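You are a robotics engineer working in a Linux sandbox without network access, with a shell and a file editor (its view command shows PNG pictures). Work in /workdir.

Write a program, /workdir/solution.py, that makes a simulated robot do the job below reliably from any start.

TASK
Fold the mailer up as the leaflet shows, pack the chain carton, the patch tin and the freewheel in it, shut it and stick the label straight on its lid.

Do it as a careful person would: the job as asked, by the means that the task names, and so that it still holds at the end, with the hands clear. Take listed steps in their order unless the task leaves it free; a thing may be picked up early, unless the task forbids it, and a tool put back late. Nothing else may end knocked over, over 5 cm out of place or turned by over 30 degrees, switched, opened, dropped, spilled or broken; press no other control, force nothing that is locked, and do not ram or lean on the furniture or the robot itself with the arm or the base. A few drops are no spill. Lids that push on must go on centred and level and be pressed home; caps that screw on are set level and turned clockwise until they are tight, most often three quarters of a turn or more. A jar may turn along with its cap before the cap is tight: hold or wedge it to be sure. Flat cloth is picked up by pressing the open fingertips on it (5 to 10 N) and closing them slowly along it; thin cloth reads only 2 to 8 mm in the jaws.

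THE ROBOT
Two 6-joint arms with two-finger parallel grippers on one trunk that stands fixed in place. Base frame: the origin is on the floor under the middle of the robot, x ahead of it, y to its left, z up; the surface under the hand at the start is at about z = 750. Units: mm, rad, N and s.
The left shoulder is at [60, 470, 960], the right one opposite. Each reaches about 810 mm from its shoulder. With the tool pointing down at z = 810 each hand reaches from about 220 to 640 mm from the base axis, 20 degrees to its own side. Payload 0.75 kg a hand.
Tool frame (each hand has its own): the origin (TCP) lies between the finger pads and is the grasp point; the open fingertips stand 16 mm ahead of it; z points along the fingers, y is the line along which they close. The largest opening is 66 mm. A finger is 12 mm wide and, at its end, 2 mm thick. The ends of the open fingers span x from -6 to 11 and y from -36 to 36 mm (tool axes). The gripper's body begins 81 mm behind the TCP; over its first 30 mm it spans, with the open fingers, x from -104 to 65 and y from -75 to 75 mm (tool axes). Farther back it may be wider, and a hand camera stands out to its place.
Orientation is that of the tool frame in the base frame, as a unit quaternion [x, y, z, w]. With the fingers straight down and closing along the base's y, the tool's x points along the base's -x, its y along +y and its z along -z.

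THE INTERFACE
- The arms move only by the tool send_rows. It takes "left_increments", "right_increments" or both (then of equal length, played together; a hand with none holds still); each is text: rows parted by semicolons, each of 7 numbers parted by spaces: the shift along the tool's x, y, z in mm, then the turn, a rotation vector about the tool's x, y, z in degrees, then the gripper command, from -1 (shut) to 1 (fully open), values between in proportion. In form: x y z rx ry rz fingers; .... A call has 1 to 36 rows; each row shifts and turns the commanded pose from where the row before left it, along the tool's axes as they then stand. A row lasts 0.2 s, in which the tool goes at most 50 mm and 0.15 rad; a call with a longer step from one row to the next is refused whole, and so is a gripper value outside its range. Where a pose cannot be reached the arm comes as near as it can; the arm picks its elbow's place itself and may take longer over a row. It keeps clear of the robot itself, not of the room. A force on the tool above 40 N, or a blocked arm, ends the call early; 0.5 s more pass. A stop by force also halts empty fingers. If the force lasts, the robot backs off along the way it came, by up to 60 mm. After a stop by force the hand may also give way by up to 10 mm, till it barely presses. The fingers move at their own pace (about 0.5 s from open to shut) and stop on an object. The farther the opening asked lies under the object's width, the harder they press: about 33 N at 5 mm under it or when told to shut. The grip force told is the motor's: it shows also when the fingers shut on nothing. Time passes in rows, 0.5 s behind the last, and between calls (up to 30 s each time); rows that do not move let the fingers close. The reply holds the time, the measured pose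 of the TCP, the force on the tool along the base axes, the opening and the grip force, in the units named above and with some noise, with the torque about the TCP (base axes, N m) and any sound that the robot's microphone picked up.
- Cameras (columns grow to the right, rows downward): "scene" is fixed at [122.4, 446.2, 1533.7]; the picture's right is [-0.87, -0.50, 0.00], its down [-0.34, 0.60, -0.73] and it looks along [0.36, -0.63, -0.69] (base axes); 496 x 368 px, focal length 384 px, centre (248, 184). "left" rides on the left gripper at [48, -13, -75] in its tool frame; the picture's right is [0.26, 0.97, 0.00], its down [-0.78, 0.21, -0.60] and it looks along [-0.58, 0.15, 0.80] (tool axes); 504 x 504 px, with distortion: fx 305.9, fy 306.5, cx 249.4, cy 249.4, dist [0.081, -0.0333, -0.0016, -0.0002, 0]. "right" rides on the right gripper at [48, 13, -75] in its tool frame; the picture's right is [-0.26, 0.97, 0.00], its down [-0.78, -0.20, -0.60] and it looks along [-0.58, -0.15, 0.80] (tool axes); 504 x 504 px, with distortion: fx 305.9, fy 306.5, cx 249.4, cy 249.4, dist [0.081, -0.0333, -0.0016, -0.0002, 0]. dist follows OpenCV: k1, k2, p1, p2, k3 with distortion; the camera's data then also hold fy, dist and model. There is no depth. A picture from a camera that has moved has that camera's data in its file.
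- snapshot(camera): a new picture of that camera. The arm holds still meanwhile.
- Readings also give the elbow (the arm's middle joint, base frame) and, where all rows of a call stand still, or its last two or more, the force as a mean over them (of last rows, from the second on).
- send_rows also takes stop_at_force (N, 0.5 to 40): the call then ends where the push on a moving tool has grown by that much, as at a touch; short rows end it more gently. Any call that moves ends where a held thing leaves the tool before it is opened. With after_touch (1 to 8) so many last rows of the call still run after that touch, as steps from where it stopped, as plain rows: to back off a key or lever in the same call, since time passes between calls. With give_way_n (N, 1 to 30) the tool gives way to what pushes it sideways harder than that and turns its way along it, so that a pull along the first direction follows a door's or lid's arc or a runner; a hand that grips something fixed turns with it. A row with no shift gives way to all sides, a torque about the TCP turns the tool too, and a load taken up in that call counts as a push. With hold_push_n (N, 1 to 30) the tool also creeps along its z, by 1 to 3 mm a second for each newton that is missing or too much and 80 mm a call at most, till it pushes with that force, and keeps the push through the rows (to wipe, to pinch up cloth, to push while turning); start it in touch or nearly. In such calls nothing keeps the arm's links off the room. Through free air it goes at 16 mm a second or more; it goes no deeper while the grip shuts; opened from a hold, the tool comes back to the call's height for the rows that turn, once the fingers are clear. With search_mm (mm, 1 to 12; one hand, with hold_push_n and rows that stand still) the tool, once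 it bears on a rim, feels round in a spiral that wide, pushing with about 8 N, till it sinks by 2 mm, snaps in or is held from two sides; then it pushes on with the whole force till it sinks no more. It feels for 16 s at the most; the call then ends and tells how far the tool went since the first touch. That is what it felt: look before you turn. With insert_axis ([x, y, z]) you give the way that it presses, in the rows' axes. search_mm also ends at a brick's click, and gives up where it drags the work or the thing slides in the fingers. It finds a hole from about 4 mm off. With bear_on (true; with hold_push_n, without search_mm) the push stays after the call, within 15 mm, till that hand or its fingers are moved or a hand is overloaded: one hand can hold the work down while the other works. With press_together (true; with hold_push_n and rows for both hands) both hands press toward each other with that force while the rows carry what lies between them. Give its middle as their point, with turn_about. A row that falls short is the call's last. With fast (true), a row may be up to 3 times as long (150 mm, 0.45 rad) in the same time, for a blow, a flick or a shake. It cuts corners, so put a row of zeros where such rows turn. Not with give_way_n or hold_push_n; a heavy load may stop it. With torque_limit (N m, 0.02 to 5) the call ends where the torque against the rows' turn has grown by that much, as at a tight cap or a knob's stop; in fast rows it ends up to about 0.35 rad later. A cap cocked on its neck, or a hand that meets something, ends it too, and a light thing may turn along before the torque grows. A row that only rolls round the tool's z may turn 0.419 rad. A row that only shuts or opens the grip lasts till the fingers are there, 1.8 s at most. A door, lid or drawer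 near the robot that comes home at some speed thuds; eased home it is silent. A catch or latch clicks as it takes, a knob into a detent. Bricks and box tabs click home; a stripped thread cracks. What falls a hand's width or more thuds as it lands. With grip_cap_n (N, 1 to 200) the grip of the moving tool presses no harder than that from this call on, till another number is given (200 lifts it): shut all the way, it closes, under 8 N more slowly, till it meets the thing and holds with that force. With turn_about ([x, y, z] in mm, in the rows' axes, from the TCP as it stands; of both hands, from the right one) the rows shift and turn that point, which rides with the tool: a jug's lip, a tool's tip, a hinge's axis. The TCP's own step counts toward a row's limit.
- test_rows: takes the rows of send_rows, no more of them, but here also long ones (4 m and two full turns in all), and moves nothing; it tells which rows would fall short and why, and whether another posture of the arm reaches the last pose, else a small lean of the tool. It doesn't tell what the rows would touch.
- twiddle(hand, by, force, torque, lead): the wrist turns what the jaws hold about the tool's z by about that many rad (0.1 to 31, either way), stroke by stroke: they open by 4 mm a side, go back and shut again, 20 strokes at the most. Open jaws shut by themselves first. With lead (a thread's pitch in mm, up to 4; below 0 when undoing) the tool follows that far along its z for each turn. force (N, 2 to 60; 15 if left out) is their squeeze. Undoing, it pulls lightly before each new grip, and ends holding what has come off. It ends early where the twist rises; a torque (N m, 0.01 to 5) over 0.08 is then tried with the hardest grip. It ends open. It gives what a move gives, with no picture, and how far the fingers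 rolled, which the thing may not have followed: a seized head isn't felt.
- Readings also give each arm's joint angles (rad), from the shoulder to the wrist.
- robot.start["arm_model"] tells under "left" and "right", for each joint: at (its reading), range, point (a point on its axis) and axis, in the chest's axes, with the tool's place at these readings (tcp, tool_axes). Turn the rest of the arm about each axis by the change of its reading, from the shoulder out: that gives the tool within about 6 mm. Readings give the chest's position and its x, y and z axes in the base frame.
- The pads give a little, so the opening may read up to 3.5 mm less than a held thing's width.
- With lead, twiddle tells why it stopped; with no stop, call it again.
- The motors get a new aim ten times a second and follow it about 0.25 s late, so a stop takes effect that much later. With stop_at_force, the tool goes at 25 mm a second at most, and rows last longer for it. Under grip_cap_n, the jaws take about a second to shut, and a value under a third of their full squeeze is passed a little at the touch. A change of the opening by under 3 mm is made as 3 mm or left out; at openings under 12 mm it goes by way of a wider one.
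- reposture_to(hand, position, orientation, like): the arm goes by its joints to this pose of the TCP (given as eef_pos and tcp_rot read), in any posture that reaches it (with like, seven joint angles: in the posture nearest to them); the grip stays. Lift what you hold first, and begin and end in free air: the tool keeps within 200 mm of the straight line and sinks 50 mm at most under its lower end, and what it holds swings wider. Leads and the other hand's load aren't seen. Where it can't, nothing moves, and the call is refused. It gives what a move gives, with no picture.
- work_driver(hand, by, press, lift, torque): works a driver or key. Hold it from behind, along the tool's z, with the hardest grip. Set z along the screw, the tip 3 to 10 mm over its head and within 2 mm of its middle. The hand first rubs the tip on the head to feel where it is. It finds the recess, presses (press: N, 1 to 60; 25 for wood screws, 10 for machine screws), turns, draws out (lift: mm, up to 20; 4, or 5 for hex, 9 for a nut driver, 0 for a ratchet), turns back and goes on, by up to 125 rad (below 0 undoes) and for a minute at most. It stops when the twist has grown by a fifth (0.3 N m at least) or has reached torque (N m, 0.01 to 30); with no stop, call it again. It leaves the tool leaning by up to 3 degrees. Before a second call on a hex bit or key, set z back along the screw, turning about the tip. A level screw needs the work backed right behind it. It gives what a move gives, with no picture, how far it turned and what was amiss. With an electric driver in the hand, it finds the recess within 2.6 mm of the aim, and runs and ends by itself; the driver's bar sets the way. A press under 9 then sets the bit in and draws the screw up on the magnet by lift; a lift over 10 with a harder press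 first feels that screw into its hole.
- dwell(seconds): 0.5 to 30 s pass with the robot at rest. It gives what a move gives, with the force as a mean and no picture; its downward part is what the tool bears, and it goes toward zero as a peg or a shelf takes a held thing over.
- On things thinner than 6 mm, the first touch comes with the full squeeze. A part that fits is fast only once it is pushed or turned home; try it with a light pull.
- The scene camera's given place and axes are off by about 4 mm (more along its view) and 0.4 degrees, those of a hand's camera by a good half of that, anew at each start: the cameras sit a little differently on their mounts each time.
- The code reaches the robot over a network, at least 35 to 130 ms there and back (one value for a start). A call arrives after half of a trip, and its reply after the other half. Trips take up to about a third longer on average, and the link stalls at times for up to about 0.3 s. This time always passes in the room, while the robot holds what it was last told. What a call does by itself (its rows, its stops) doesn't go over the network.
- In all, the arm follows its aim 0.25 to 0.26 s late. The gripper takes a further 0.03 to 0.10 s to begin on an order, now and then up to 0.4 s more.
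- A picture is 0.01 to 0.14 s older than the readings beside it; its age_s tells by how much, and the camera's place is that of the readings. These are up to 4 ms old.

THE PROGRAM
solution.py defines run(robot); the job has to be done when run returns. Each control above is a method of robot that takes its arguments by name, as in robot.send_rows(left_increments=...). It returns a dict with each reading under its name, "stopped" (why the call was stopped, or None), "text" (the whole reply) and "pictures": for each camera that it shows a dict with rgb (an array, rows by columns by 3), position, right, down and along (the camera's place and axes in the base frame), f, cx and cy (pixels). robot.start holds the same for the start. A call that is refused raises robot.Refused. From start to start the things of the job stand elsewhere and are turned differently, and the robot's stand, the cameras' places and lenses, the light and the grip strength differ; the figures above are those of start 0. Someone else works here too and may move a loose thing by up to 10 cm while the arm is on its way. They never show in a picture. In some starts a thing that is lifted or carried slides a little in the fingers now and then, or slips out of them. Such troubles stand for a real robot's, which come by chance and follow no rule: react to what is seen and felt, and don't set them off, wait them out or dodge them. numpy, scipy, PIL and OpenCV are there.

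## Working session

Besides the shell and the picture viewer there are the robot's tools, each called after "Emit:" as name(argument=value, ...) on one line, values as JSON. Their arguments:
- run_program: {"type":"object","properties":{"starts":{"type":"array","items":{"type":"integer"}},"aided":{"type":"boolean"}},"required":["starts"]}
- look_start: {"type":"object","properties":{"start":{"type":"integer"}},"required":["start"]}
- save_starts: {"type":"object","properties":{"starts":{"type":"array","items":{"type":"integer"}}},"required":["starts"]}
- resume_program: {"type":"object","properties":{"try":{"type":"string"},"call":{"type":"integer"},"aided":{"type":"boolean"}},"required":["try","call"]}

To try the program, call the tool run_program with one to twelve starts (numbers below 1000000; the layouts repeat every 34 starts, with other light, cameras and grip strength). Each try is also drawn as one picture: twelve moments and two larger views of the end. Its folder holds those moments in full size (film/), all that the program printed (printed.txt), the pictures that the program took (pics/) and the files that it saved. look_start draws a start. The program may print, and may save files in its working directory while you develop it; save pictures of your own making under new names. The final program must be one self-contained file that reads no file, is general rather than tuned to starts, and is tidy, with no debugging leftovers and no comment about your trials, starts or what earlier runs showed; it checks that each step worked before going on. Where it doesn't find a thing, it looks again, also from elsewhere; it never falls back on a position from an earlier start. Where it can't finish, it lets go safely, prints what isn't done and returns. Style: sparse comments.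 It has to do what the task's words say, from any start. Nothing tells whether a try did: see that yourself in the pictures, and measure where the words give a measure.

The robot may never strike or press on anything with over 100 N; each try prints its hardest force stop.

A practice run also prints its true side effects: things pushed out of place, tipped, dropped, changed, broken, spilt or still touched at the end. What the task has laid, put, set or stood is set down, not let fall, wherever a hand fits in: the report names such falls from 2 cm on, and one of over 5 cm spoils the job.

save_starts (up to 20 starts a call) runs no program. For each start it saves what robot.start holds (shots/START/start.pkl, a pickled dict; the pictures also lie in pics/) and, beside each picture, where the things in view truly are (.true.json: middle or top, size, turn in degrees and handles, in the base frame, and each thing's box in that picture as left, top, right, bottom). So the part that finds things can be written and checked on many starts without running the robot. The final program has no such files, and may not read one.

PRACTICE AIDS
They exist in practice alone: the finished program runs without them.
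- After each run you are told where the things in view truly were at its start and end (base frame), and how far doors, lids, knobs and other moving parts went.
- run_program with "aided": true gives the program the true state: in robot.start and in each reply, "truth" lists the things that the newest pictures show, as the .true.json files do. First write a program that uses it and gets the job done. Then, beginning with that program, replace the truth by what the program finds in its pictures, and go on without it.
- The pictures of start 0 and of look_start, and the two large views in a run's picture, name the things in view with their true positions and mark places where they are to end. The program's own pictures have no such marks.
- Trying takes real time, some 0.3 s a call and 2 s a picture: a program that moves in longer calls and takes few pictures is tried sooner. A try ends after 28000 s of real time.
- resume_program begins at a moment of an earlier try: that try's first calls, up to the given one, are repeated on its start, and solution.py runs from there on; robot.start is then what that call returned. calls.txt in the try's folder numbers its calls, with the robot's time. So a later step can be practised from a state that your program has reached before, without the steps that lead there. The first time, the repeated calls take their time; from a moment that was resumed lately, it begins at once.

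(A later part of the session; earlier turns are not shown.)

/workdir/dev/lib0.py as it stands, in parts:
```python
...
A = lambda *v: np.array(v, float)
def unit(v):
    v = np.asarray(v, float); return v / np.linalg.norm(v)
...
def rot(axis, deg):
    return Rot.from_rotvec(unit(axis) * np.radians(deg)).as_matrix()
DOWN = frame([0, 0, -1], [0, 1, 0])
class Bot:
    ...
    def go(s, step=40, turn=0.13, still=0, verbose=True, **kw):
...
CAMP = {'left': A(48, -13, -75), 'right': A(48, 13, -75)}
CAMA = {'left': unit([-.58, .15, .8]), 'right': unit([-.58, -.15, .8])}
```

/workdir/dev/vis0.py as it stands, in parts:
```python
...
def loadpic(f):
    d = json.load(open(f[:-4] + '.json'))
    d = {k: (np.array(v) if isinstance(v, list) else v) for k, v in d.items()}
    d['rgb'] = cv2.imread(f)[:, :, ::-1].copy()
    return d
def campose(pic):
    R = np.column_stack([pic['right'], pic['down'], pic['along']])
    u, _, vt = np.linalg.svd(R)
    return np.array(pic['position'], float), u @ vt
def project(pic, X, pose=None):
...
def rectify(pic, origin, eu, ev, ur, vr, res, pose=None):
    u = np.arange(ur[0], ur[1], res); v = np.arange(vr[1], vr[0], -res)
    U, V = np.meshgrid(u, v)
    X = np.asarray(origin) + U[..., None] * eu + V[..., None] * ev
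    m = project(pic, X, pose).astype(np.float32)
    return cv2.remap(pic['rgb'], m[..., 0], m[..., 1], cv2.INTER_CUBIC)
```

View /workdir/tmp/m.png

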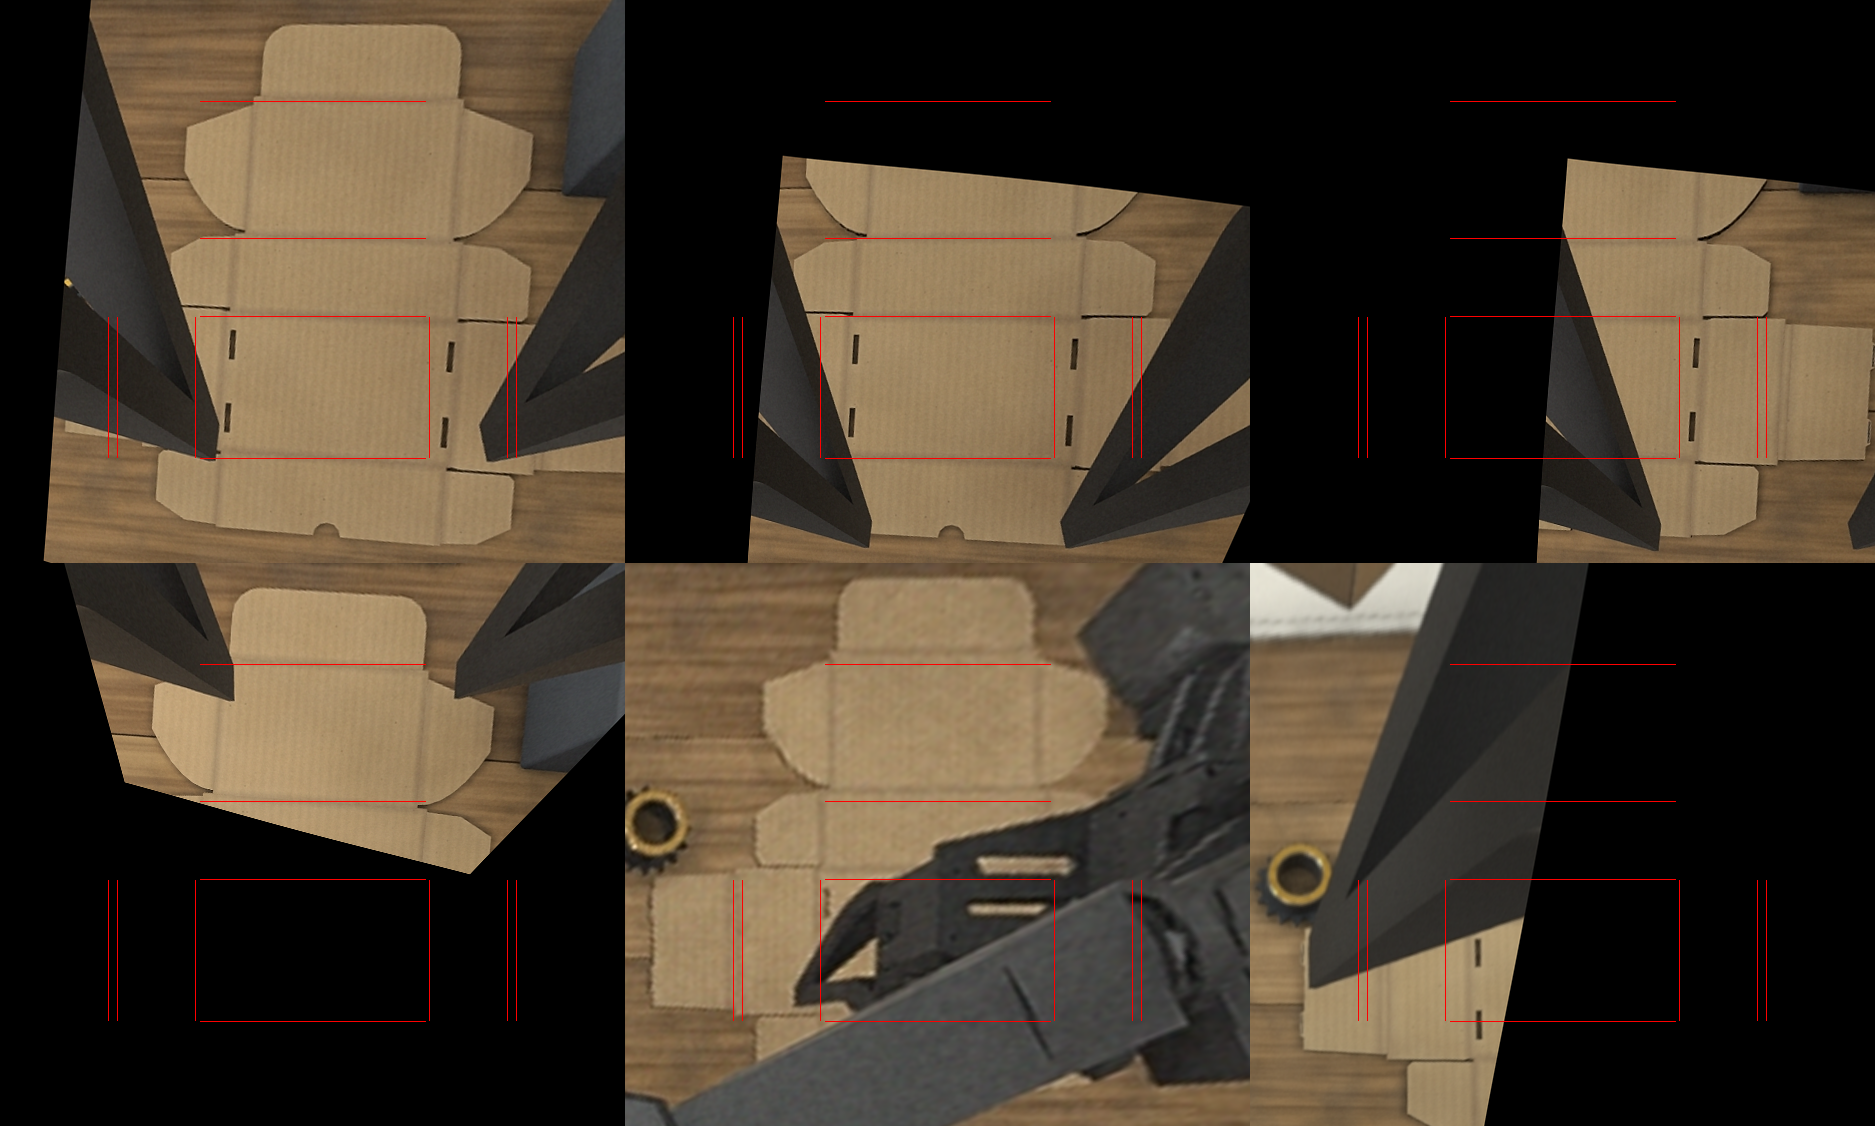

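```bash
cd /workdir; cat > tmp/a.py <<'EOF'
import sys; sys.path.insert(0,'dev')
from vis0 import *
from scipy.optimize import least_squares
from scipy.spatial.transform import Rotation as Rot
from scipy.ndimage import map_coordinates, gaussian_filter
O=np.array([432,-256,752.6]);EU=np.array([0,-1.,0]);EV=np.array([1.,0,0])
W=lambda uv: O+uv[...,:1]*EU+uv[...,1:]*EV
def ap(pose,x): return pose[0]+x[:3], Rot.from_rotvec(x[3:6]).as_matrix()@pose[1]
def fitcrease(p,pairs):
    pose=campose(p)
    px=project(p,W(np.array([a for a,b in pairs],float)))
    tgt=W(np.array([b for a,b in pairs],float))
    r=least_squares(lambda x:np.r_[(project(p,tgt,ap(pose,x))-px).ravel(),x[:3]*.01],np.zeros(6),x_scale=[1,1,1,.003,.003,.003])
    pose=ap(pose,r.x)
    segs=[((u,-45),(u,45)) for u in (-93.3,93.3)]+[((-75,v),(75,v)) for v in (-56.5,56.5,119.4,229.1)]+[((u,135),(u,215)) for u in (-81.8,81.8)]+[((u,s*66),(u,s*110)) for u in (-90,90) for s in (-1,1)]
    g=gaussian_filter(p['rgb'].astype(float).mean(2),1)
    for it in range(4):
        P=[];N=[];Q=[]
        for a,b in segs:
            a=np.array(a,float);b=np.array(b,float);t=(b-a)/np.linalg.norm(b-a);n=np.array([-t[1],t[0]])
            for f in np.linspace(.1,.9,5):
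                c=a+(b-a)*f
                s=np.arange(-3.5,3.6,.25)
                uv=c+s[:,None,None]*n+np.linspace(-8,8,17)[None,:,None]*t
                q=project(p,W(uv),pose)
                if q.min()<2 or q.max()>500: continue
                pr=map_coordinates(g,[q[...,1],q[...,0]],order=1).mean(1)
                if pr.min()<90: continue
                k=pr.argmin()
                if k in(0,len(s)-1): continue
                P.append(c);Q.append(project(p,W(c+s[k]*n),pose));tt=project(p,W(c+t),pose)-project(p,W(c),pose);N.append(np.array([-tt[1],tt[0]])/np.linalg.norm(tt))
        P=np.array(P);Q=np.array(Q);N=np.array(N)
        r=least_squares(lambda x:((project(p,W(P),ap(pose,x))-Q)*N).sum(1),np.zeros(6),x_scale=[1,1,1,.003,.003,.003],loss='soft_l1',f_scale=.3)
        pose=ap(pose,r.x)
    print(len(P),np.std(r.fun),pose[0]-campose(p)[0],np.degrees(Rot.from_matrix(pose[1]@campose(p)[1].T).as_rotvec()))
    return pose
f=lambda x,y:(x*.8-250,310-y*.8)
p=loadpic('runs/005_start0/pics/010_right.png')
pose=fitcrease(p,[(f(222,452),(-93.3,-56.5)),(f(450,468),(93.3,-56.5)),(f(460,320),(93.3,56.5)),(f(228,307),(-93.3,56.5)),(f(258,96),(-81.8,229.1)),(f(461,101),(81.8,229.1))])
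p2=loadpic('runs/005_start0/pics/013_right.png')
pose2=fitcrease(p2,[(f(222,455),(-93.3,-56.5)),(f(450,467),(93.3,-56.5)),(f(457,317),(93.3,56.5)),(f(226,312),(-93.3,56.5))])
import pickle; pickle.dump((pose,pose2),open('tmp/poses.pkl','wb'))
def grid(im,ur,vr,res):
    im=im.copy()
    for u in range(-240,241,10):
        for v in range(-140,310,10):
            x,y=int(round((u-ur[0])/res)),int(round((vr[1]-v)/res))
            cv2.circle(im,(x,y),2 if u%50==0 and v%50==0 else 1,(255,0,0) if u%50==0 or v%50==0 else (0,0,255),-1)
    return im
im=grid(rectify(p,O,EU,EV,(-150,240),(-130,300),.25,pose),(-150,240),(-130,300),.25)
cv2.imwrite('tmp/m.png',im[:,:,::-1])
EOF
python3 tmp/a.py
```

```text
54 0.18727241781478457 [ 3.11825887 -7.67546047  2.2621246 ] [4.05459281 0.75964148 4.05465506]
34 0.3179574595954947 [ 3.60049116 -6.06427934  2.17836467] [3.88581052 0.75395805 3.40558202]
```

View /workdir/tmp/m.png

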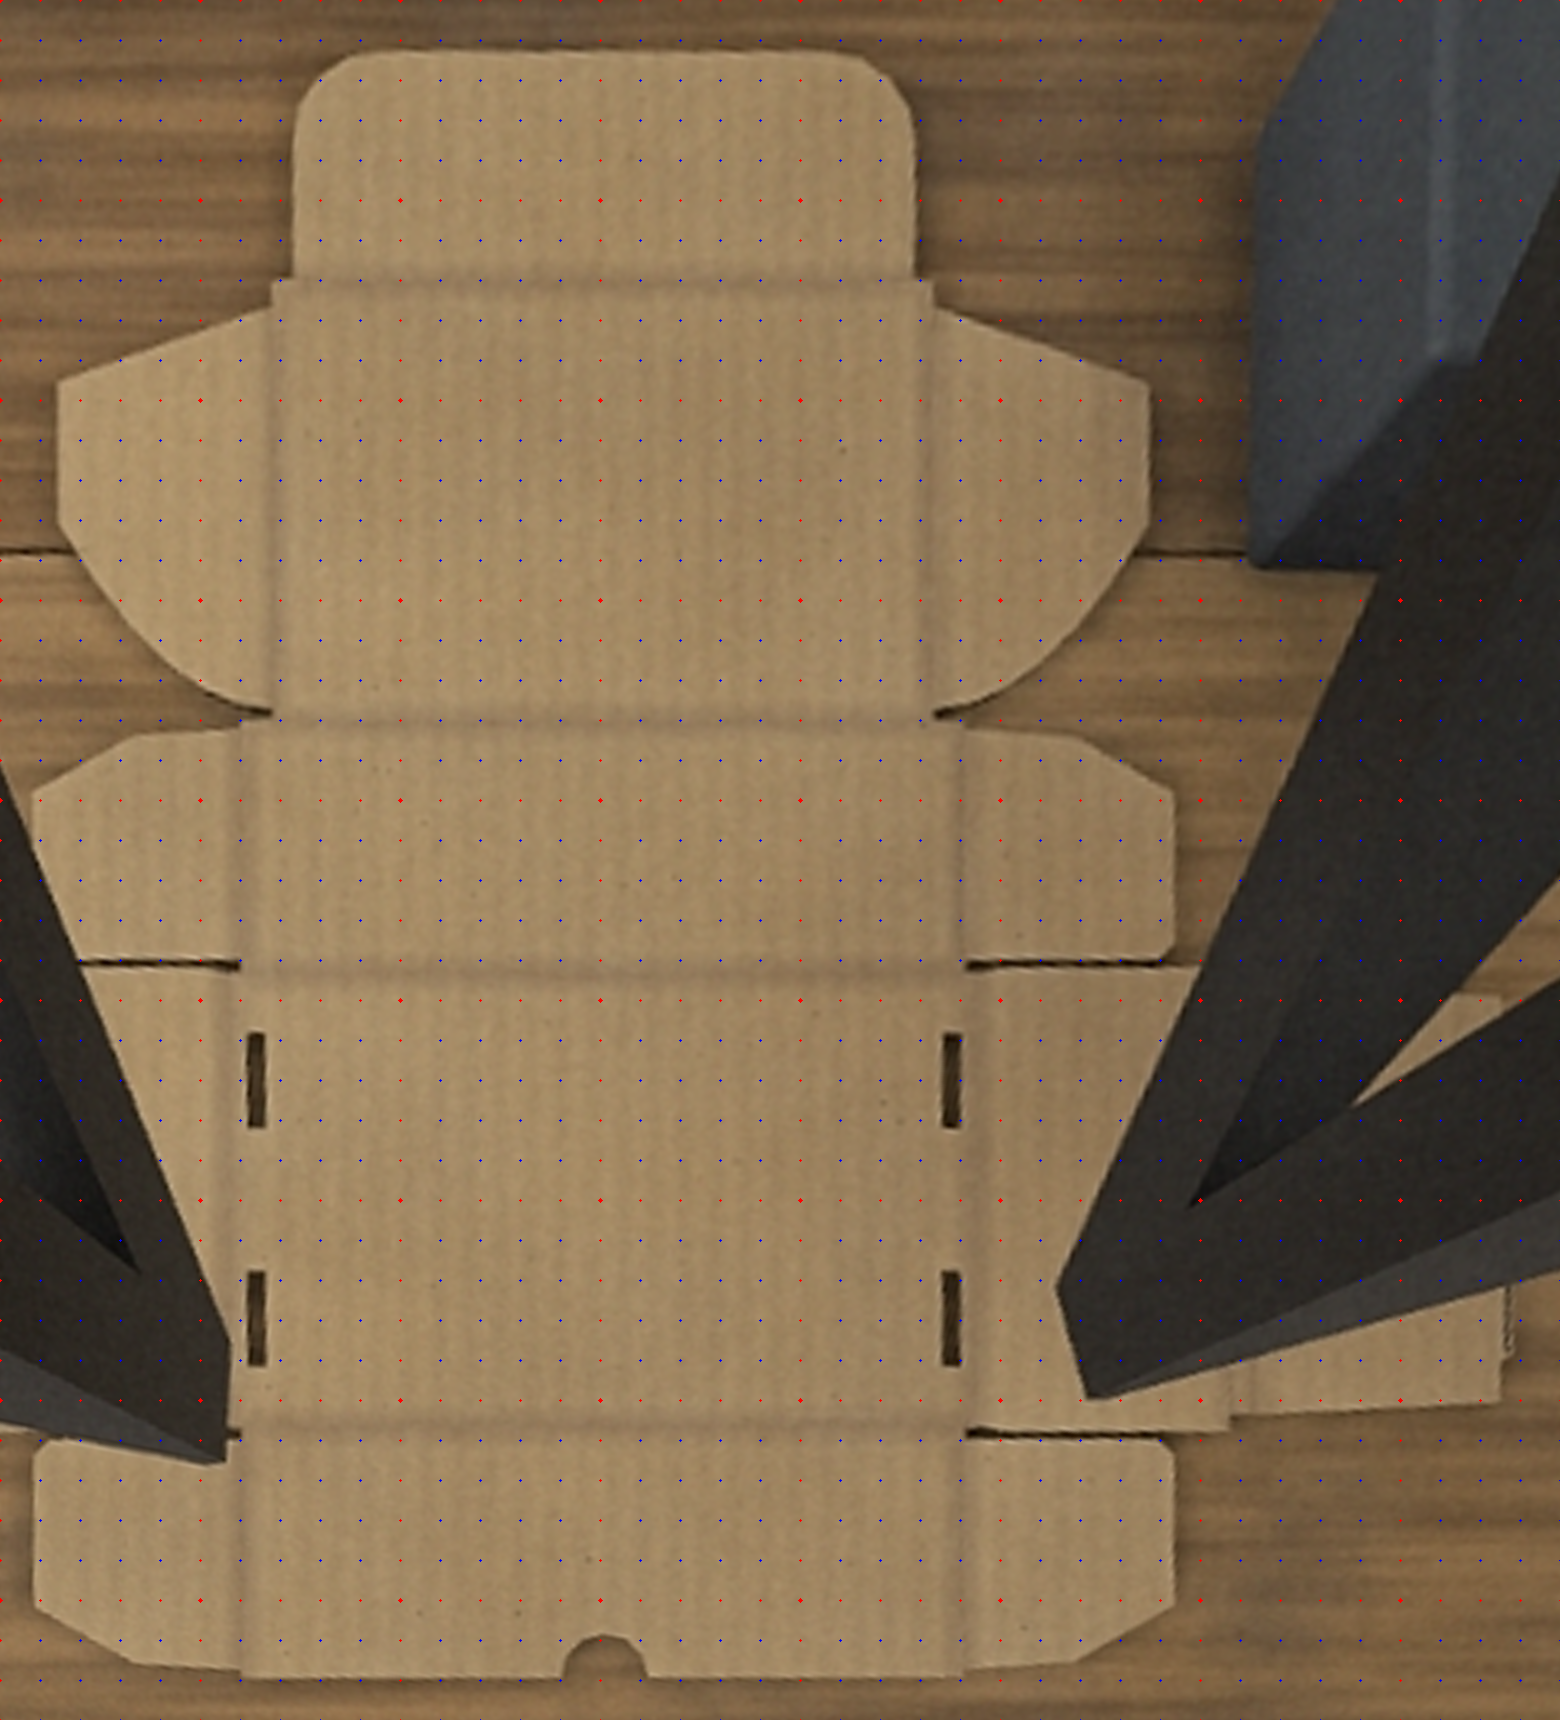

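```bash
cd /workdir; cat > dev/e3.py <<'EOF'
import pickle
class Log:
    def __init__(s, robot): s.r=robot; s.start=robot.start; s.log=[('start',{},robot.start)]; s.Refused=robot.Refused
    def __getattr__(s, n):
        def f(**k):
            r=getattr(s.r,n)(**k); s.log.append((n,k,r)); return r
        return f
def run(robot):
    robot=Log(robot)
    b = Bot(robot)
    b.go(left=[([380,100,900], DOWN)], right=[([380,-200,850], DOWN)],verbose=False)
    for ax in range(3):
        for sg in [1]*8+[-1]*16+[1]*8:
            d=np.eye(3)[ax]*2*sg
            b.go(left=[(b.cmd['left'][0]+d,None)], right=[(b.cmd['right'][0]+d,None)],verbose=False)
    for i in range(3): b.go(left=[(None,None)], right=[(None,None)],verbose=False)
    rng=np.random.default_rng(1)
    b.go(left=[([330,250,1000], DOWN)], right=[([380,-200,950], DOWN)],verbose=False)
    for h,sg,park in (('right',-1,[330,-400,1000]),('left',1,[330,250,1000])):
        for i in range(14):
            for k in range(200):
                p=A(rng.uniform(280,460),rng.uniform(-330,-100) if sg<0 else rng.uniform(-180,0),rng.uniform(830,1000))
                tgt=A(470,-256,750)+rng.uniform(-50,50,3)*[1,1,0]
                al=unit(tgt-p+[0,0,-75]); 
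                R=rot([0,0,1],rng.uniform(-100,20) if sg>0 else rng.uniform(-30,100))@rot([1,0,0],rng.uniform(-25,25))@rot([0,1,0],rng.uniform(-30,20))@DOWN
                c=p+R@CAMP[h]; 
                w=p-200*R[:,2]; dist=np.linalg.norm(w-[60,470*sg,960])
                if np.dot(R@CAMA[h],unit(tgt-c))>np.cos(np.radians(16)) and dist<580 and w[0]>250: break
            else: continue
            b.go(**{h:[(p,R)]},still=1,verbose=False)
            robot.snapshot(camera=h)
        b.go(**{h:[(park,DOWN)]},verbose=False)
    pickle.dump(robot.log,open('log.pkl','wb'))
EOF
cat dev/lib0.py dev/e3.py > solution.py
```

```text
(no output)
```

Emit:
run_program(starts=[0], aided=true)

```text
start 0: the program ran to its end; ended at 138 s after 159 calls; force stops 0; side effects: none; picture: runs/006_start0/film.png
truly, at the start (base frame, mm): mailer middle [432.0, -256.0, 751.0], turned -90.0 degrees; chain carton middle [341.0, 152.0, 759.0], turned -83.0 degrees; mailer inside top [436.0, -256.0, 753.0], turned -90.0 degrees; patch tin middle [535.0, 88.0, 758.0], turned 38.0 degrees; freewheel middle [519.0, -24.0, 758.0], turned 11.0 degrees; label middle [598.0, -476.0, 825.0], turned -91.0 degrees; mailer right front ear middle [345.0, -371.0, 751.0], turned to -0.0 degrees (shut 90.0, open 0.0); mailer right outer wall middle [432.0, -381.0, 751.0], turned to -0.0 degrees (shut 90.0, open 0.0); mailer front wall middle [344.0, -256.0, 751.0], turned to 0.0 degrees (shut 90.0, open 0.0); mailer right wall top middle [432.0, -416.0, 751.0], turned to 0.0 degrees (shut 90.0, open 0.0); mailer right inner wall middle [432.0, -450.0, 751.0], turned to 0.0 degrees (shut 90.0, open 0.0); mailer left inner wall middle [431.0, -62.0, 751.0], turned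 to 0.0 degrees (shut 90.0, open 0.0); mailer left front ear middle [345.0, -141.0, 751.0], turned to -0.0 degrees (shut 90.0, open 0.0); mailer right back ear middle [518.0, -371.0, 751.0], turned to 0.0 degrees (shut 90.0, open 0.0); mailer left wall top middle [431.0, -96.0, 751.0], turned to 0.0 degrees (shut 90.0, open 0.0); mailer back wall middle [520.0, -256.0, 751.0], turned to -0.0 degrees (shut 90.0, open 0.0)
truly, at the end (base frame, mm): mailer middle [432.0, -256.0, 751.0], turned -90.0 degrees; chain carton middle [341.0, 152.0, 759.0], turned -83.0 degrees; mailer inside top [436.0, -256.0, 753.0], turned -90.0 degrees; freewheel middle [519.0, -24.0, 758.0], turned 11.0 degrees; label middle [598.0, -476.0, 825.0], turned -91.0 degrees; mailer right front ear middle [345.0, -371.0, 751.0], turned to -0.0 degrees (shut 90.0, open 0.0); mailer right wall top middle [432.0, -416.0, 751.0], turned to 0.0 degrees (shut 90.0, open 0.0); mailer right outer wall middle [432.0, -381.0, 751.0], turned to -0.0 degrees (shut 90.0, open 0.0); mailer right inner wall middle [432.0, -450.0, 751.0], turned to 0.0 degrees (shut 90.0, open 0.0); mailer front wall middle [344.0, -256.0, 751.0], turned to 0.0 degrees (shut 90.0, open 0.0); mailer right back ear middle [518.0, -371.0, 751.0], turned to 0.0 degrees (shut 90.0, open 0.0); mailer back wall middle [520.0, -256.0, 751.0], turned to -0.0 degrees (shut 90.0, open 0.0); mailer left front ear middle [345.0, -141.0, 751.0], turned to -0.0 degrees (shut 90.0, open 0.0); mailer right lid wing middle [606.0, -361.0, 751.0], turned to 0.0 degrees (shut 90.0, open 0.0); mailer left outer wall middle [432.0, -131.0, 751.0], turned to -0.0 degrees (shut 90.0, open 0.0); label feeder middle [639.0, -477.0, 787.0], turned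 -91.0 degrees
truly, parts that move: mailer right front ear turns from 90 (shut) to 0 (open) degrees: -0 at the start, -0 to -0 on the way, -0 at the end; mailer right outer wall turns from 90 (shut) to 0 (open) degrees: -0 at the start, -0 to -0 on the way, -0 at the end; mailer front wall turns from 90 (shut) to 0 (open) degrees: 0 at the start, 0 to 0 on the way, 0 at the end; mailer right wall top turns from 90 (shut) to 0 (open) degrees: 0 at the start, 0 to 0 on the way, 0 at the end; mailer right inner wall turns from 90 (shut) to 0 (open) degrees: 0 at the start, 0 to 0 on the way, 0 at the end; mailer left inner wall turns from 90 (shut) to 0 (open) degrees: 0 at the start, 0 to 0 on the way, 0 at the end; mailer left front ear turns from 90 (shut) to 0 (open) degrees: -0 at the start, -0 to -0 on the way, -0 at the end; mailer right back ear turns from 90 (shut) to 0 (open) degrees: 0 at the start, 0 to 0 on the way, 0 at the end
```

```bash
cd /workdir; ls runs; ls runs/006_start0
```

```text
003_start0
004_start0
005_start0
006_start0
calls.txt
film
film.png
log.pkl
pics
printed.txt
solution.py
```

```bash
cd /workdir; python3 -c "import matplotlib; print(matplotlib.__version__)"; python3 -c "import mujoco" ; which gcc g++ cc; python3 -c "import numba"; cat > tmp/a.py <<'EOF'
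import pickle, numpy as np
np.set_printoptions(suppress=True, precision=1, linewidth=200)
L=pickle.load(open('runs/006_start0/log.pkl','rb'))
c=np.zeros(3); i=2
S=[np.eye(3)[ax]*2*sg for ax in range(3) for sg in [1]*8+[-1]*16+[1]*8]+[np.zeros(3)]*3
for k,d in enumerate(S):
    c=c+d; r=L[2+k][2]
    if k%2==1 or k>95: print(k,c,'|',np.array(r['right_eef_pos'])-[380,-200,850],np.round((np.array(r['right_joint angles'])-L[1][2]['right_joint angles'])*1000).astype(int)[[0,1,3,4,5,6]],np.array(r['right_force']),'|',np.array(r['left_eef_pos'])-[380,100,900])
EOF
python3 tmp/a.py
```

```text
1 [4. 0. 0.] | [3.6 1.3 2. ] [  2   5 -10   0  -2   2] [-7.8 -6.1  0. ] | [ 4.6 -4.3  9.3]
3 [8. 0. 0.] | [6.6 0.9 1.7] [ -3   9 -17   0  -2  -3] [-8.6 -6.5 -0.7] | [ 7.4 -1.6  6.2]
5 [12.  0.  0.] | [10.7  1.7  0.6] [ -8  21 -33   0   2  -7] [-7.5 -6.3 -0.3] | [10.2  0.   3.7]
7 [16.  0.  0.] | [14.   0.6  1.1] [-15  26 -43   0   9 -16] [-8.3 -6.   1. ] | [13.5 -0.4  4. ]
9 [12.  0.  0.] | [14.1  0.6  1.1] [-15  26 -43   0   9 -16] [3.5 1.7 2.8] | [13.7 -0.6  3.7]
11 [8. 0. 0.] | [ 9.8  0.1 -1.9] [ -8  26 -33   0   7 -10] [5.2 2.8 1.1] | [ 9.7  0.2 -1. ]
13 [4. 0. 0.] | [ 6.5 -0.7 -4.5] [ -5  26 -21   0   2  -7] [6.  4.5 0.4] | [ 5.6  0.1 -4.6]
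15 [0. 0. 0.] | [ 0.9 -1.3 -8.6] [ 2 26 -3  0 -7  2] [ 8.   6.  -2.5] | [ 0.8 -0.1 -7.8]
17 [-4.  0.  0.] | [-3.8 -1.2 -9.9] [  9  21   9   0 -10   7] [ 8.3  5.9 -2.4] | [ -3.8   0.7 -11.9]
19 [-8.  0.  0.] | [-8.1 -1.  -9.7] [ 16  12  25   0 -16  14] [ 9.   6.6 -2.1] | [ -7.1   0.3 -12.2]
21 [-12.   0.   0.] | [-10.7  -1.5 -10.2] [ 20   7  37   0 -24  19] [ 8.6  6.5 -2.5] | [-10.8   1.5 -11.2]
23 [-16.   0.   0.] | [-14.7  -1.6  -9.8] [ 27  -3  51   0 -28  26] [ 7.2  5.8 -0.9] | [-15.3   0.7 -10.9]
25 [-12.   0.   0.] | [-14.6  -1.9  -9.6] [ 27  -3  51  -1 -28  26] [-1.5 -0.2 -2.8] | [-14.9   1.3 -10.5]
27 [-8.  0.  0.] | [-10.1  -1.6  -6.6] [ 18  -3  39  -1 -24  18] [-4.4 -3.5 -3. ] | [-11.3   1.6  -7.8]
29 [-4.  0.  0.] | [-5.2 -0.7 -3.7] [ 13  -3  26  -1 -23  12] [-5.8 -5.  -2.5] | [-7.   0.2 -3.2]
31 [0. 0. 0.] | [-1.3 -0.6 -0.3] [  7  -3  13  -1 -12   7] [-7.1 -5.9 -0.7] | [-3.6  0.3  0.6]
33 [0. 4. 0.] | [-0.6  0.8  1.1] [  9  -3   7  -1 -10   7] [-7.  -5.8 -0.6] | [-1.4  1.8  0.7]
35 [0. 8. 0.] | [-0.5  5.6  2.3] [18  2 -7 -1 -3 16] [-7.3 -7.  -0.2] | [ 0.1  4.7 -0.9]
37 [ 0. 12.  0.] | [-0.1 10.3  1.9] [ 25  12 -21  -1   0  25] [-7.5 -7.4 -0.1] | [-0.8  9.8 -7. ]
39 [ 0. 16.  0.] | [ 0.5 15.1  1.4] [ 32  23 -38  -1   7  32] [-7.6 -7.5  0.6] | [ -1.6  14.5 -11.5]
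41 [ 0. 12.  0.] | [ 0.6 15.1  1.4] [ 32  23 -38  -1   7  32] [-1.9 -0.2  1.6] | [ -1.2  14.7 -10.3]
43 [0. 8. 0.] | [ 0.9 10.3 -1.3] [ 23  23 -29  -1   5  23] [4.3 4.  1.9] | [-0.4 10.1 -5.5]
45 [0. 4. 0.] | [ 1.3  6.1 -3.3] [ 16  23 -19  -1   0  14] [4.7 4.9 0.1] | [-1.7  6.7 -2.9]
47 [0. 0. 0.] | [-0.9  0.8 -7.1] [ 9 23 -3 -1 -5  9] [ 7.1  7.2 -1. ] | [-1.2  1.1  3. ]
49 [ 0. -4.  0.] | [-1.4 -4.2 -9.7] [  0  21  11  -1 -10   2] [ 8.4  7.7 -2.1] | [-0.8 -2.1  3. ]
51 [ 0. -8.  0.] | [-1.  -7.3 -9.1] [ -7  14  18  -1 -10  -5] [ 7.   7.4 -2.9] | [-0.8 -5.5  3.9]
53 [  0. -12.   0.] | [ -1.  -11.1  -9.3] [-14   9  30  -1 -19 -14] [ 8.2  6.6 -2.7] | [  0.5 -10.6   3.2]
55 [  0. -16.   0.] | [ -0.6 -15.   -9.6] [-21   2  40  -1 -23 -23] [ 8.2  7.3 -2.3] | [  1.4 -14.2   3.2]
57 [  0. -12.   0.] | [ -0.6 -15.1  -9.4] [-21   2  40  -1 -23 -23] [ 4.8  2.7 -4.3] | [  0.1 -13.5   0.6]
59 [ 0. -8.  0.] | [ -1.7 -12.5  -8.6] [-14   2  39  -1 -23 -16] [-2.9 -2.3 -3.5] | [-1.5 -9.4 -5.2]
61 [ 0. -4.  0.] | [-1.2 -7.2 -5.2] [ -5   2  25  -1 -17  -5] [-3.9 -3.9 -2.8] | [-1.6 -6.  -8.3]
63 [0. 0. 0.] | [-1.7 -3.9 -3.8] [  2   2  19  -1 -16   0] [-4.1 -5.  -1.6] | [ -2.3  -1.2 -12.5]
65 [0. 0. 4.] | [-1.9 -3.2 -2.1] [ 4  2 13 -1 -5  2] [-4.7 -4.  -3. ] | [ -2.6   0.8 -10.5]
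67 [0. 0. 8.] | [-2.5 -3.8 -1.2] [ 4  0  9 -1  4  2] [-3.  -2.6 -4. ] | [-3.6  2.3 -8.6]
69 [ 0.  0. 12.] | [-2.5 -3.6  0.8] [ 4  0  2 -1 18  2] [-2.1 -2.3 -5.4] | [-2.5  1.3 -4.3]
71 [ 0.  0. 16.] | [-2.7 -3.5  2.4] [ 4  0 -3 -1 30  2] [ 0.6  0.1 -5.8] | [-3.   1.6  0. ]
73 [ 0.  0. 12.] | [-1.9 -3.1  2.8] [ 4 -2 -3 -1 28  2] [ 1.1  0.5 -2. ] | [-1.9  0.6  0.5]
75 [0. 0. 8.] | [-0.1 -1.7  3.3] [ 4 -2 -3 -1 16  2] [5.7 4.2 0.4] | [-0.6 -0.9 -0.2]
77 [0. 0. 4.] | [ 1.2 -0.2  2.9] [ 4 -2 -3 -1  4  2] [4.7 3.5 0.6] | [ 0.1 -1.8 -0.3]
79 [0. 0. 0.] | [ 0.8 -0.6  1. ] [ 4 -2  6 -1 -9  2] [4.2 3.7 1.8] | [ 0.1 -1.8 -1.9]
81 [ 0.  0. -4.] | [2.2 0.5 0.5] [  4  -2   7  -1 -19   2] [2.2 1.2 3.7] | [ 0.2 -1.8 -4.2]
83 [ 0.  0. -8.] | [ 2.2  0.6 -3.4] [  4   7   9  -1 -28   2] [ 0.3 -0.9  3. ] | [-0.8 -0.8 -8. ]
85 [  0.   0. -12.] | [ 2.8  1.3 -6.2] [  4  12   9  -1 -38   2] [1.8 1.6 3.6] | [ 0.  -1.5 -9.2]
87 [  0.   0. -16.] | [  2.8   1.1 -10.7] [  4  21  14  -1 -51   2] [1.5 1.3 3.6] | [ 0.5 -2.1 -9.9]
89 [  0.   0. -12.] | [  1.8   0.4 -11.6] [  4  21  18  -1 -51   2] [ 1.5 -0.1  2.3] | [  0.   -1.7 -10.3]
91 [ 0.  0. -8.] | [  0.   -1.4 -11.8] [  4  21  18  -1 -37   2] [-1.2 -1.7 -1.2] | [ -1.   -0.6 -10.3]
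93 [ 0.  0. -4.] | [ -1.5  -2.9 -11.4] [  4  21  16  -1 -24   2] [-3.  -3.8 -4.5] | [-2.2  1.1 -9.8]
95 [0. 0. 0.] | [ -2.3  -3.3 -10.8] [  4  21  14  -1 -16   2] [-0.8 -1.3 -4.4] | [-2.1  1.2 -7.6]
96 [0. 0. 0.] | [ -2.4  -3.4 -10.4] [  4  21  14  -1 -16   2] [-0.9 -0.1 -3.3] | [-2.   1.  -7.3]
97 [0. 0. 0.] | [ -2.3  -3.2 -10.2] [  4  19  13  -1 -16   2] [-0.4 -0.4 -3.3] | [-1.9  0.6 -6.9]
98 [0. 0. 0.] | [ -2.2  -3.1 -10. ] [  4  19  13  -1 -16   2] [ 0.   0.4 -4.2] | [-1.8  0.5 -6.6]Traceback (most recent call last):
  File "<string>", line 1, in <module>
    import matplotlib; print(matplotlib.__version__)
    ^^^^^^^^^^^^^^^^^
ModuleNotFoundError: No module named 'matplotlib'
which: no gcc in (/usr/local/sbin:/usr/local/bin:/usr/sbin:/usr/bin:/sbin:/bin)
which: no g++ in (/usr/local/sbin:/usr/local/bin:/usr/sbin:/usr/bin:/sbin:/bin)
which: no cc in (/usr/local/sbin:/usr/local/bin:/usr/sbin:/usr/bin:/sbin:/bin)
Traceback (most recent call last):
  File "<string>", line 1, in <module>
    import numba
ModuleNotFoundError: No module named 'numba'
```

```bash
cd /workdir; python3 -c "import mujoco; print(mujoco.__version__)"; python3 -m pip list 2>/dev/null | head -50; python3 --version
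```

```text
3.10.0
Python 3.13.15
```

```bash
cd /workdir; cat > dev/vis1.py <<'EOF'
from vis0 import *
from scipy.optimize import least_squares
from scipy.spatial.transform import Rotation as Rot
from scipy.ndimage import map_coordinates, gaussian_filter
HALF = [(0,287.3),(58,287.3),(63,286),(70.5,281.5),(76.5,273),(77.5,255),(77.5,230.5),(82.5,230),(82.5,223),(136.3,204.3),(136.3,169.5),(126,154),(115,139),(104,129),(93,123.5),(82.5,121.5),
        (82.5,120),(90.3,120),(90.3,118),(118.5,116),(142.5,102),(142.5,63),(139.5,60),(139.5,58),(156.3,58),(156.3,54),(163,53.5),(224.3,50.5),
        (224.3,-50.5),(163,-53.5),(156.3,-54),(156.3,-58),(139.5,-58),(139.5,-60),(142.5,-63),(142.5,-102),(118.5,-116),(90.3,-118),(90.3,-119.3),(10.5,-119.3),(7.4,-111.9),(0,-108.8)]
OUT = np.array(HALF + [(-u, v) for u, v in HALF[-2:0:-1]], float)
def samples(step=7):
    P = []; N = []; K = []
    def seg(a, b, kind, m=2.):
        a = np.array(a, float); b = np.array(b, float); L = np.linalg.norm(b - a)
        if L < 7: return
        t = (b - a) / L
        n = max(1, int(L / step))
        for s in (np.arange(n) + .5) / n:
            P.append(a + t * (m + s * (L - 2 * m))); N.append([-t[1], t[0]]); K.append(kind)
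    for a, b in zip(OUT, np.roll(OUT, -1, 0)):
        seg(a, b, 0)
    for su in (-1, 1):
        for sv in (-1, 1):
            seg((87 * su, 19 * sv), (87 * su, 40.5 * sv), 1)
            seg((95 * su, 59 * sv), (137 * su, 59 * sv), 1)
            seg((90 * su, 64 * sv), (90 * su, 114 * sv), 2)
        seg((81.8 * su, 128), (81.8 * su, 220), 2)
    for v in (-56.5, 56.5, 119.4, 229.1):
        seg((-75, v), (75, v), 2)
    return np.array(P), np.array(N), np.array(K)
SP, SN, SK = samples()
def feat(pic):
    rgb = pic['rgb'].astype(np.float32) + 8
    g = np.log(rgb[..., 2] * .7 + rgb[..., 1] * .3)
    s = cv2.GaussianBlur(rgb, (0, 0), 1.5)
    wood = (np.log(s[..., 0] / s[..., 2]) > .24) & (s[..., 0] > 60)
    wood = cv2.morphologyEx(wood.astype(np.uint8), cv2.MORPH_CLOSE, np.ones((9, 9), np.uint8))
    wood = cv2.erode(wood, np.ones((5, 5), np.uint8), borderValue=0)
    return g, wood.astype(np.float32)
def frame2(b):
    c, s = np.cos(b[2]), np.sin(b[2])
    return np.array([b[0], b[1], 752.6]), np.array([c, s, 0]), np.array([-s, c, 0])
def world(b, uv):
    o, eu, ev = frame2(b)
    return o + uv[..., :1] * eu + uv[..., 1:] * ev
def warp(pic, img, X, pose):
    m = project(pic, X, pose).astype(np.float32)
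    return cv2.remap(img, m[..., 0], m[..., 1], cv2.INTER_LINEAR)
def coarse(pic, b, pose, rng=90, da=12):
    g, ok = feat(pic); res = 3.
    u = np.arange(-240 - rng, 240 + rng, res); v = np.arange(-130 - rng, 300 + rng, res)
    X = world(b, np.stack(np.meshgrid(u, v), -1))
    G = warp(pic, cv2.GaussianBlur(g, (0, 0), 1.2), X, pose); M = warp(pic, ok, X, pose) > .99
    M = cv2.erode(M.astype(np.uint8), np.ones((3, 3), np.uint8))
    gy, gx = np.gradient(G); n = np.hypot(gx, gy); w = M / (n + .05)
    gx = cv2.GaussianBlur(gx * w, (0, 0), 1.5); gy = cv2.GaussianBlur(gy * w, (0, 0), 1.5)
    k = int(rng / res); best = (-1e9,)
    for a in np.radians(np.arange(-da, da + .1, 2)):
        R = np.array([[np.cos(a), -np.sin(a)], [np.sin(a), np.cos(a)]])
        P = SP[SK == 0] @ R.T; N = SN[SK == 0] @ R.T
        ij = np.round((P - [u[0], v[0]]) / res).astype(int)
        S = np.zeros((2 * k + 1, 2 * k + 1))
        GX = np.pad(gx, 60); GY = np.pad(gy, 60)
        for (i, j), nn in zip(ij + 60, N):
            S -= GX[j - k:j + k + 1, i - k:i + k + 1] * nn[0] + GY[j - k:j + k + 1, i - k:i + k + 1] * nn[1]
        j, i = np.unravel_index(S.argmax(), S.shape)
        if S[j, i] > best[0]: best = (S[j, i], (i - k) * res, (j - k) * res, a)
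    return np.r_[world(b, np.array(best[1:3]))[:2], b[2] + best[3]], best[0]
def ap(pose, x): return pose[0] + x[:3], Rot.from_rotvec(x[3:6]).as_matrix() @ pose[1]
def refine(pic, b, pose):
    g, ok = feat(pic); g = cv2.GaussianBlur(g, (0, 0), .7)
    T = np.stack([SN[:, 1], -SN[:, 0]], 1); p0 = pose
    for rad in (14, 10, 6, 4, 3, 2.5):
        s = np.linspace(-1, 1, 41) * (rad + 3); ds = s[1] - s[0]
        uv = SP[:, None, None] + s[None, :, None, None] * SN[:, None, None] + np.linspace(-2.5, 2.5, 5)[None, None, :, None] * T[:, None, None]
        X = world(b, uv).reshape(len(SP), -1, 3)
        pr = warp(pic, g, X, pose).reshape(len(SP), len(s), -1).mean(2)
        okk = warp(pic, ok, X, pose).reshape(len(SP), len(s), -1).min(2) > .9
        from scipy.ndimage import gaussian_filter1d as gf
        e = -gf(pr, .8 / ds, axis=1, order=1, mode='nearest') / ds
        l = gf(pr, 1.5 / ds, axis=1, order=2, mode='nearest', truncate=6) / ds ** 2 * 2
        r = np.where((SK == 0)[:, None], e, l) * (np.abs(s) <= rad) * okk
        k = np.clip(r.argmax(1), 1, len(s) - 2); I = np.arange(len(k))
        a0, a1, a2 = r[I, k - 1], r[I, k], r[I, k + 1]
        good = (a0 > 0) & (a2 > 0) & (a1 > np.where(SK == 2, .008, .03)) & okk[:, 14:27].all(1) & ((SK < 2) | (rad < 7))
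        off = s[k] + ds * .5 * (a0 - a2) / np.minimum(a0 - 2 * a1 + a2, -1e-9)
        P = world(b, SP[good]); Q = project(pic, world(b, (SP + off[:, None] * SN)[good]), pose)
        t = project(pic, world(b, (SP + T)[good]), pose) - project(pic, P, pose); t /= np.linalg.norm(t, axis=1)[:, None]
        N = np.stack([-t[:, 1], t[:, 0]], 1)
        f = lambda x: ((project(pic, P, ap(pose, x)) - Q) * N).sum(1)
        r = least_squares(lambda x: np.r_[f(x), (pose[0] + x[:3] - p0[0]) / 60], np.zeros(6), x_scale=[1, 1, 1, .003, .003, .003], loss='cauchy', f_scale=rad / 5)
        pose = ap(pose, r.x)
    res = r.fun[:-3]
    cov = np.linalg.inv(r.jac.T @ r.jac) * .25
    return pose, dict(n=good.sum(), inl=(np.abs(res) < .8).sum(), med=np.median(np.abs(res)), cov=cov, good=good, off=off, vis=okk[:, 14:27].all(1).sum())
def locate(pic, b):
    pose = campose(pic)
    b2, sc = coarse(pic, b, pose)
    R = Rot.from_rotvec([0, 0, b[2] - b2[2]]).as_matrix()
    pose = (R @ (pose[0] - [b2[0], b2[1], 0]) + [b[0], b[1], 0], R @ pose[1])
    return refine(pic, b, pose)
EOF
cat > tmp/a.py <<'EOF'
import sys,pickle,time; sys.path.insert(0,'dev')
from vis1 import *
np.set_printoptions(suppress=True, precision=1, linewidth=200)
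L=pickle.load(open('runs/006_start0/log.pkl','rb'))
b=np.array([431.7,-256,np.radians(-89.8)])
ims=[];D=[];offs=[]
for i,(n,k,r) in enumerate(L):
    if n=='snapshot':
        h=k['camera']; pic=r['pictures'][h]; t=time.time()
        pose,q=locate(pic,b); p0=campose(pic)
        rd=L[i-1][2]
        R=Rot.from_quat(rd[h+'_tcp_rot']).as_matrix(); p=np.array(rd[h+'_eef_pos'])
        dR=pose[1]@p0[1].T; pt=pose[0]+dR@(p-p0[0])
        print(h,q['vis'],q['n'],q['inl'],round(q['med'],2),'tcp err',pt-p,'rot',np.degrees(Rot.from_matrix(dR).as_rotvec()),'tool',np.degrees(R.T@Rot.from_matrix(dR).as_rotvec()),'sd',np.sqrt(np.diag(q['cov']))[:3],np.round(rd[h+'_joint angles'],2)[[0,1,3,4,5,6]],round(time.time()-t,1))
        D.append((h,rd,pic,pose,q))
        im=pic['rgb'].copy()
        for x,gd in zip(project(pic,world(b,SP),pose),q['good']): cv2.circle(im,(int(x[0]+.5),int(x[1]+.5)),1,(0,255,0) if gd else (255,0,0),-1)
        ims.append(cv2.resize(im[::-1,::-1],(330,330),interpolation=cv2.INTER_AREA))
        offs.append(np.where(q['good'],q['off'],np.nan))
pickle.dump(D,open('tmp/D.pkl','wb'))
while len(ims)%6: ims.append(ims[0]*0)
cv2.imwrite('tmp/m.png',np.vstack([np.hstack(ims[i:i+6]) for i in range(0,len(ims),6)])[:,:,::-1])
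EOF
python3 tmp/a.py
```

```text
right 236 236 209 0.21 tcp err [-1.1  2.  -0.2] rot [0.9 2.9 3.8] tool [-1.7  0.5 -4.5] sd [0.1 0.5 0.2] [ 0.9  0.3  1.8 -0.2  1.3  0.2] 0.2
right 299 296 274 0.25 tcp err [-0.  -1.6  1.8] rot [-0.3  2.2  3.8] tool [-0.4  1.7 -4. ] sd [0.1 0.3 0.2] [ 1.   0.3  1.8 -0.3  1.   1.3] 0.1
right 207 202 175 0.23 tcp err [0.6 0.1 1.9] rot [0.  1.3 4.1] tool [-1.2  1.  -4. ] sd [0.2 0.5 0.4] [ 0.8  0.2  1.8 -0.2  0.9  0.6] 0.1
right 282 279 248 0.29 tcp err [-1.5  2.6 -1.1] rot [1.2 2.5 4.1] tool [-1.3 -1.1 -4.7] sd [0.4 0.4 0.2] [ 0.6  0.3  1.6 -0.3  1.4 -0.7] 0.1
right 185 179 155 0.33 tcp err [ 0.8  2.1 -0. ] rot [2.4 2.  3.9] tool [-1.8 -0.2 -4.6] sd [0.2 0.4 0.2] [ 0.6  0.5  1.6 -0.1  1.4 -0.1] 0.1
right 309 308 282 0.27 tcp err [2.7 0.7 1.4] rot [2.8 0.4 4.2] tool [-1.9  0.4 -4.7] sd [0.2 0.5 0.3] [0.4 0.1 1.9 0.1 1.3 0.3] 0.1
right 314 305 279 0.19 tcp err [ 1.9 -2.2  2.6] rot [-0.1 -0.1  3.7] tool [-0.9  0.7 -3.5] sd [0.1 0.4 0.3] [ 0.7 -0.2  2.3 -0.   0.6  0.7] 0.1
right 321 321 290 0.27 tcp err [ 0.4  0.2 -1. ] rot [2.4 3.1 4. ] tool [-1.9  0.4 -5.2] sd [0.2 0.4 0.2] [ 0.7  0.5  1.4 -0.2  1.7  0.3] 0.1
right 192 182 161 0.17 tcp err [ 0.7 -0.9  1. ] rot [0.3 1.4 4.2] tool [-1.   1.3 -4.2] sd [0.2 0.4 0.2] [ 0.8  0.5  1.5 -0.2  1.1  1. ] 0.1
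right 165 163 139 0.29 tcp err [-0.2  1.3  1. ] rot [0.7 2.  4. ] tool [-1.6 -0.2 -4.3] sd [0.3 0.4 0.3] [ 0.7  0.5  1.6 -0.2  1.2 -0.1] 0.1
right 240 239 223 0.26 tcp err [-0.5  1.5  3.3] rot [0.7 0.7 4.6] tool [-1.6 -0.5 -4.4] sd [0.5 0.7 0.6] [ 0.7 -0.3  2.1 -0.   1.2 -0.3] 0.1
right 240 226 211 0.16 tcp err [1.5 0.4 2.8] rot [ 0.4 -0.2  3.9] tool [-1.2  0.3 -3.7] sd [0.2 0.6 0.4] [ 0.7 -0.1  2.2  0.1  0.8  0.2] 0.1
right 302 47 37 0.3 tcp err [-41.9  -4.3  -4.2] rot [ 2.6 -0.   0.2] tool [-2.  -1.6  0.4] sd [0.4 0.6 0.6] [ 0.8  0.1  2.3 -0.5  0.8  0.5] 0.1
right 195 193 153 0.39 tcp err [2.5 0.9 1. ] rot [3.  0.8 4.1] tool [-1.9  0.  -4.7] sd [0.2 0.4 0.2] [0.4 0.6 1.4 0.1 1.4 0.1] 0.1
left 324 287 269 0.22 tcp err [-0.6 -1.9 -2. ] rot [ 2.5 -3.3 -0.7] tool [-3.2  1.4  2.3] sd [0.2 0.3 0.4] [ 1.1  0.6  1.2  0.1  0.9 -0.2] 0.1
left 254 218 205 0.22 tcp err [-0.1 -1.9  0.2] rot [ 3.2 -3.2 -0.1] tool [-3.6  2.3  1.5] sd [0.3 0.2 0.4] [ 0.9  0.8  0.9  0.   1.1 -0.4] 0.1
left 218 66 51 0.24 tcp err [ 41.1  42.3 -24.1] rot [-3.6 -0.5 -9.6] tool [ 4.6 -2.2  8.9] sd [0.3 0.5 0.5] [ 1.1  0.9  1.   0.3  0.9 -0.3] 0.2
left 307 218 212 0.19 tcp err [-1.  -2.6 -0.1] rot [ 2.6 -3.1 -1.6] tool [-3.3  0.7  2.8] sd [0.3 0.3 0.5] [1.1 0.6 1.4 0.  0.8 0. ] 0.1
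left 284 33 28 0.23 tcp err [53.8 58.6 -8.2] rot [ -0.2  -0.5 -11.8] tool [ 5.1  2.1 10.4] sd [0.7 1.6 1.8] [ 1.   0.6  1.5  0.5  0.7 -0.5] 0.1
left 291 247 230 0.21 tcp err [-5.3 -3.3 -3.9] rot [ 2.7 -2.6 -1.6] tool [-2.6  0.7  3.1] sd [0.2 0.3 0.4] [1.  0.6 1.3 0.3 0.7 0.2] 0.2
left 297 36 35 0.22 tcp err [37.1 59.9  5.2] rot [ 0.4  0.  -9. ] tool [2.3 2.2 8.4] sd [6.7 1.4 2.3] [ 1.   0.6  1.4  0.2  0.9 -0.1] 0.2
left 274 71 54 0.4 tcp err [50.5 40.8 11.5] rot [ 0.1  2.1 -6.6] tool [4.1 1.9 5.3] sd [1.  1.5 1.2] [ 1.1  0.7  0.9  0.2  1.2 -0.1] 0.2
left 238 60 50 0.24 tcp err [ 68.3  62.9 -43.8] rot [ -7.6  -2.5 -15.7] tool [ 9.9 -3.1 14.2] sd [0.6 0.8 0.6] [1.2 0.9 0.8 0.1 0.9 0.3] 0.2
left 310 70 60 0.25 tcp err [ 43.5  33.3 -43.5] rot [-0.8 -5.3 -7.8] tool [-1.4 -1.1  9.3] sd [0.7 1.3 1.3] [1.  0.6 1.1 0.3 1.1 0.1] 0.2
left 291 285 273 0.21 tcp err [-1.4  0.3 -5.6] rot [ 3.8 -2.9 -0.7] tool [-4.6 -0.8  1. ] sd [0.2 0.3 0.4] [0.9 0.7 1.1 0.4 1.2 0.4] 0.1
left 325 282 270 0.19 tcp err [-0.1 -2.1 -2.2] rot [ 2.6 -3.1 -1.2] tool [-2.7  2.1  2.6] sd [0.3 0.3 0.5] [ 1.1  0.4  1.4  0.1  0.8 -0.4] 0.1
left 259 116 89 0.4 tcp err [22.7  1.9  4.6] rot [ 1.9 -1.1 -3.1] tool [-1.4  0.8  3.4] sd [0.4 0.4 0.6] [ 1.1  0.8  1.  -0.   1.1  0.3] 0.2
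left 336 63 52 0.28 tcp err [ 63.6  39.8 -36.4] rot [ -4.3  -2.9 -10.7] tool [ 1.3 -6.4 10. ] sd [1.4 1.1 1.3] [ 1.1  0.4  1.6 -0.   0.8 -0.4] 0.2
```

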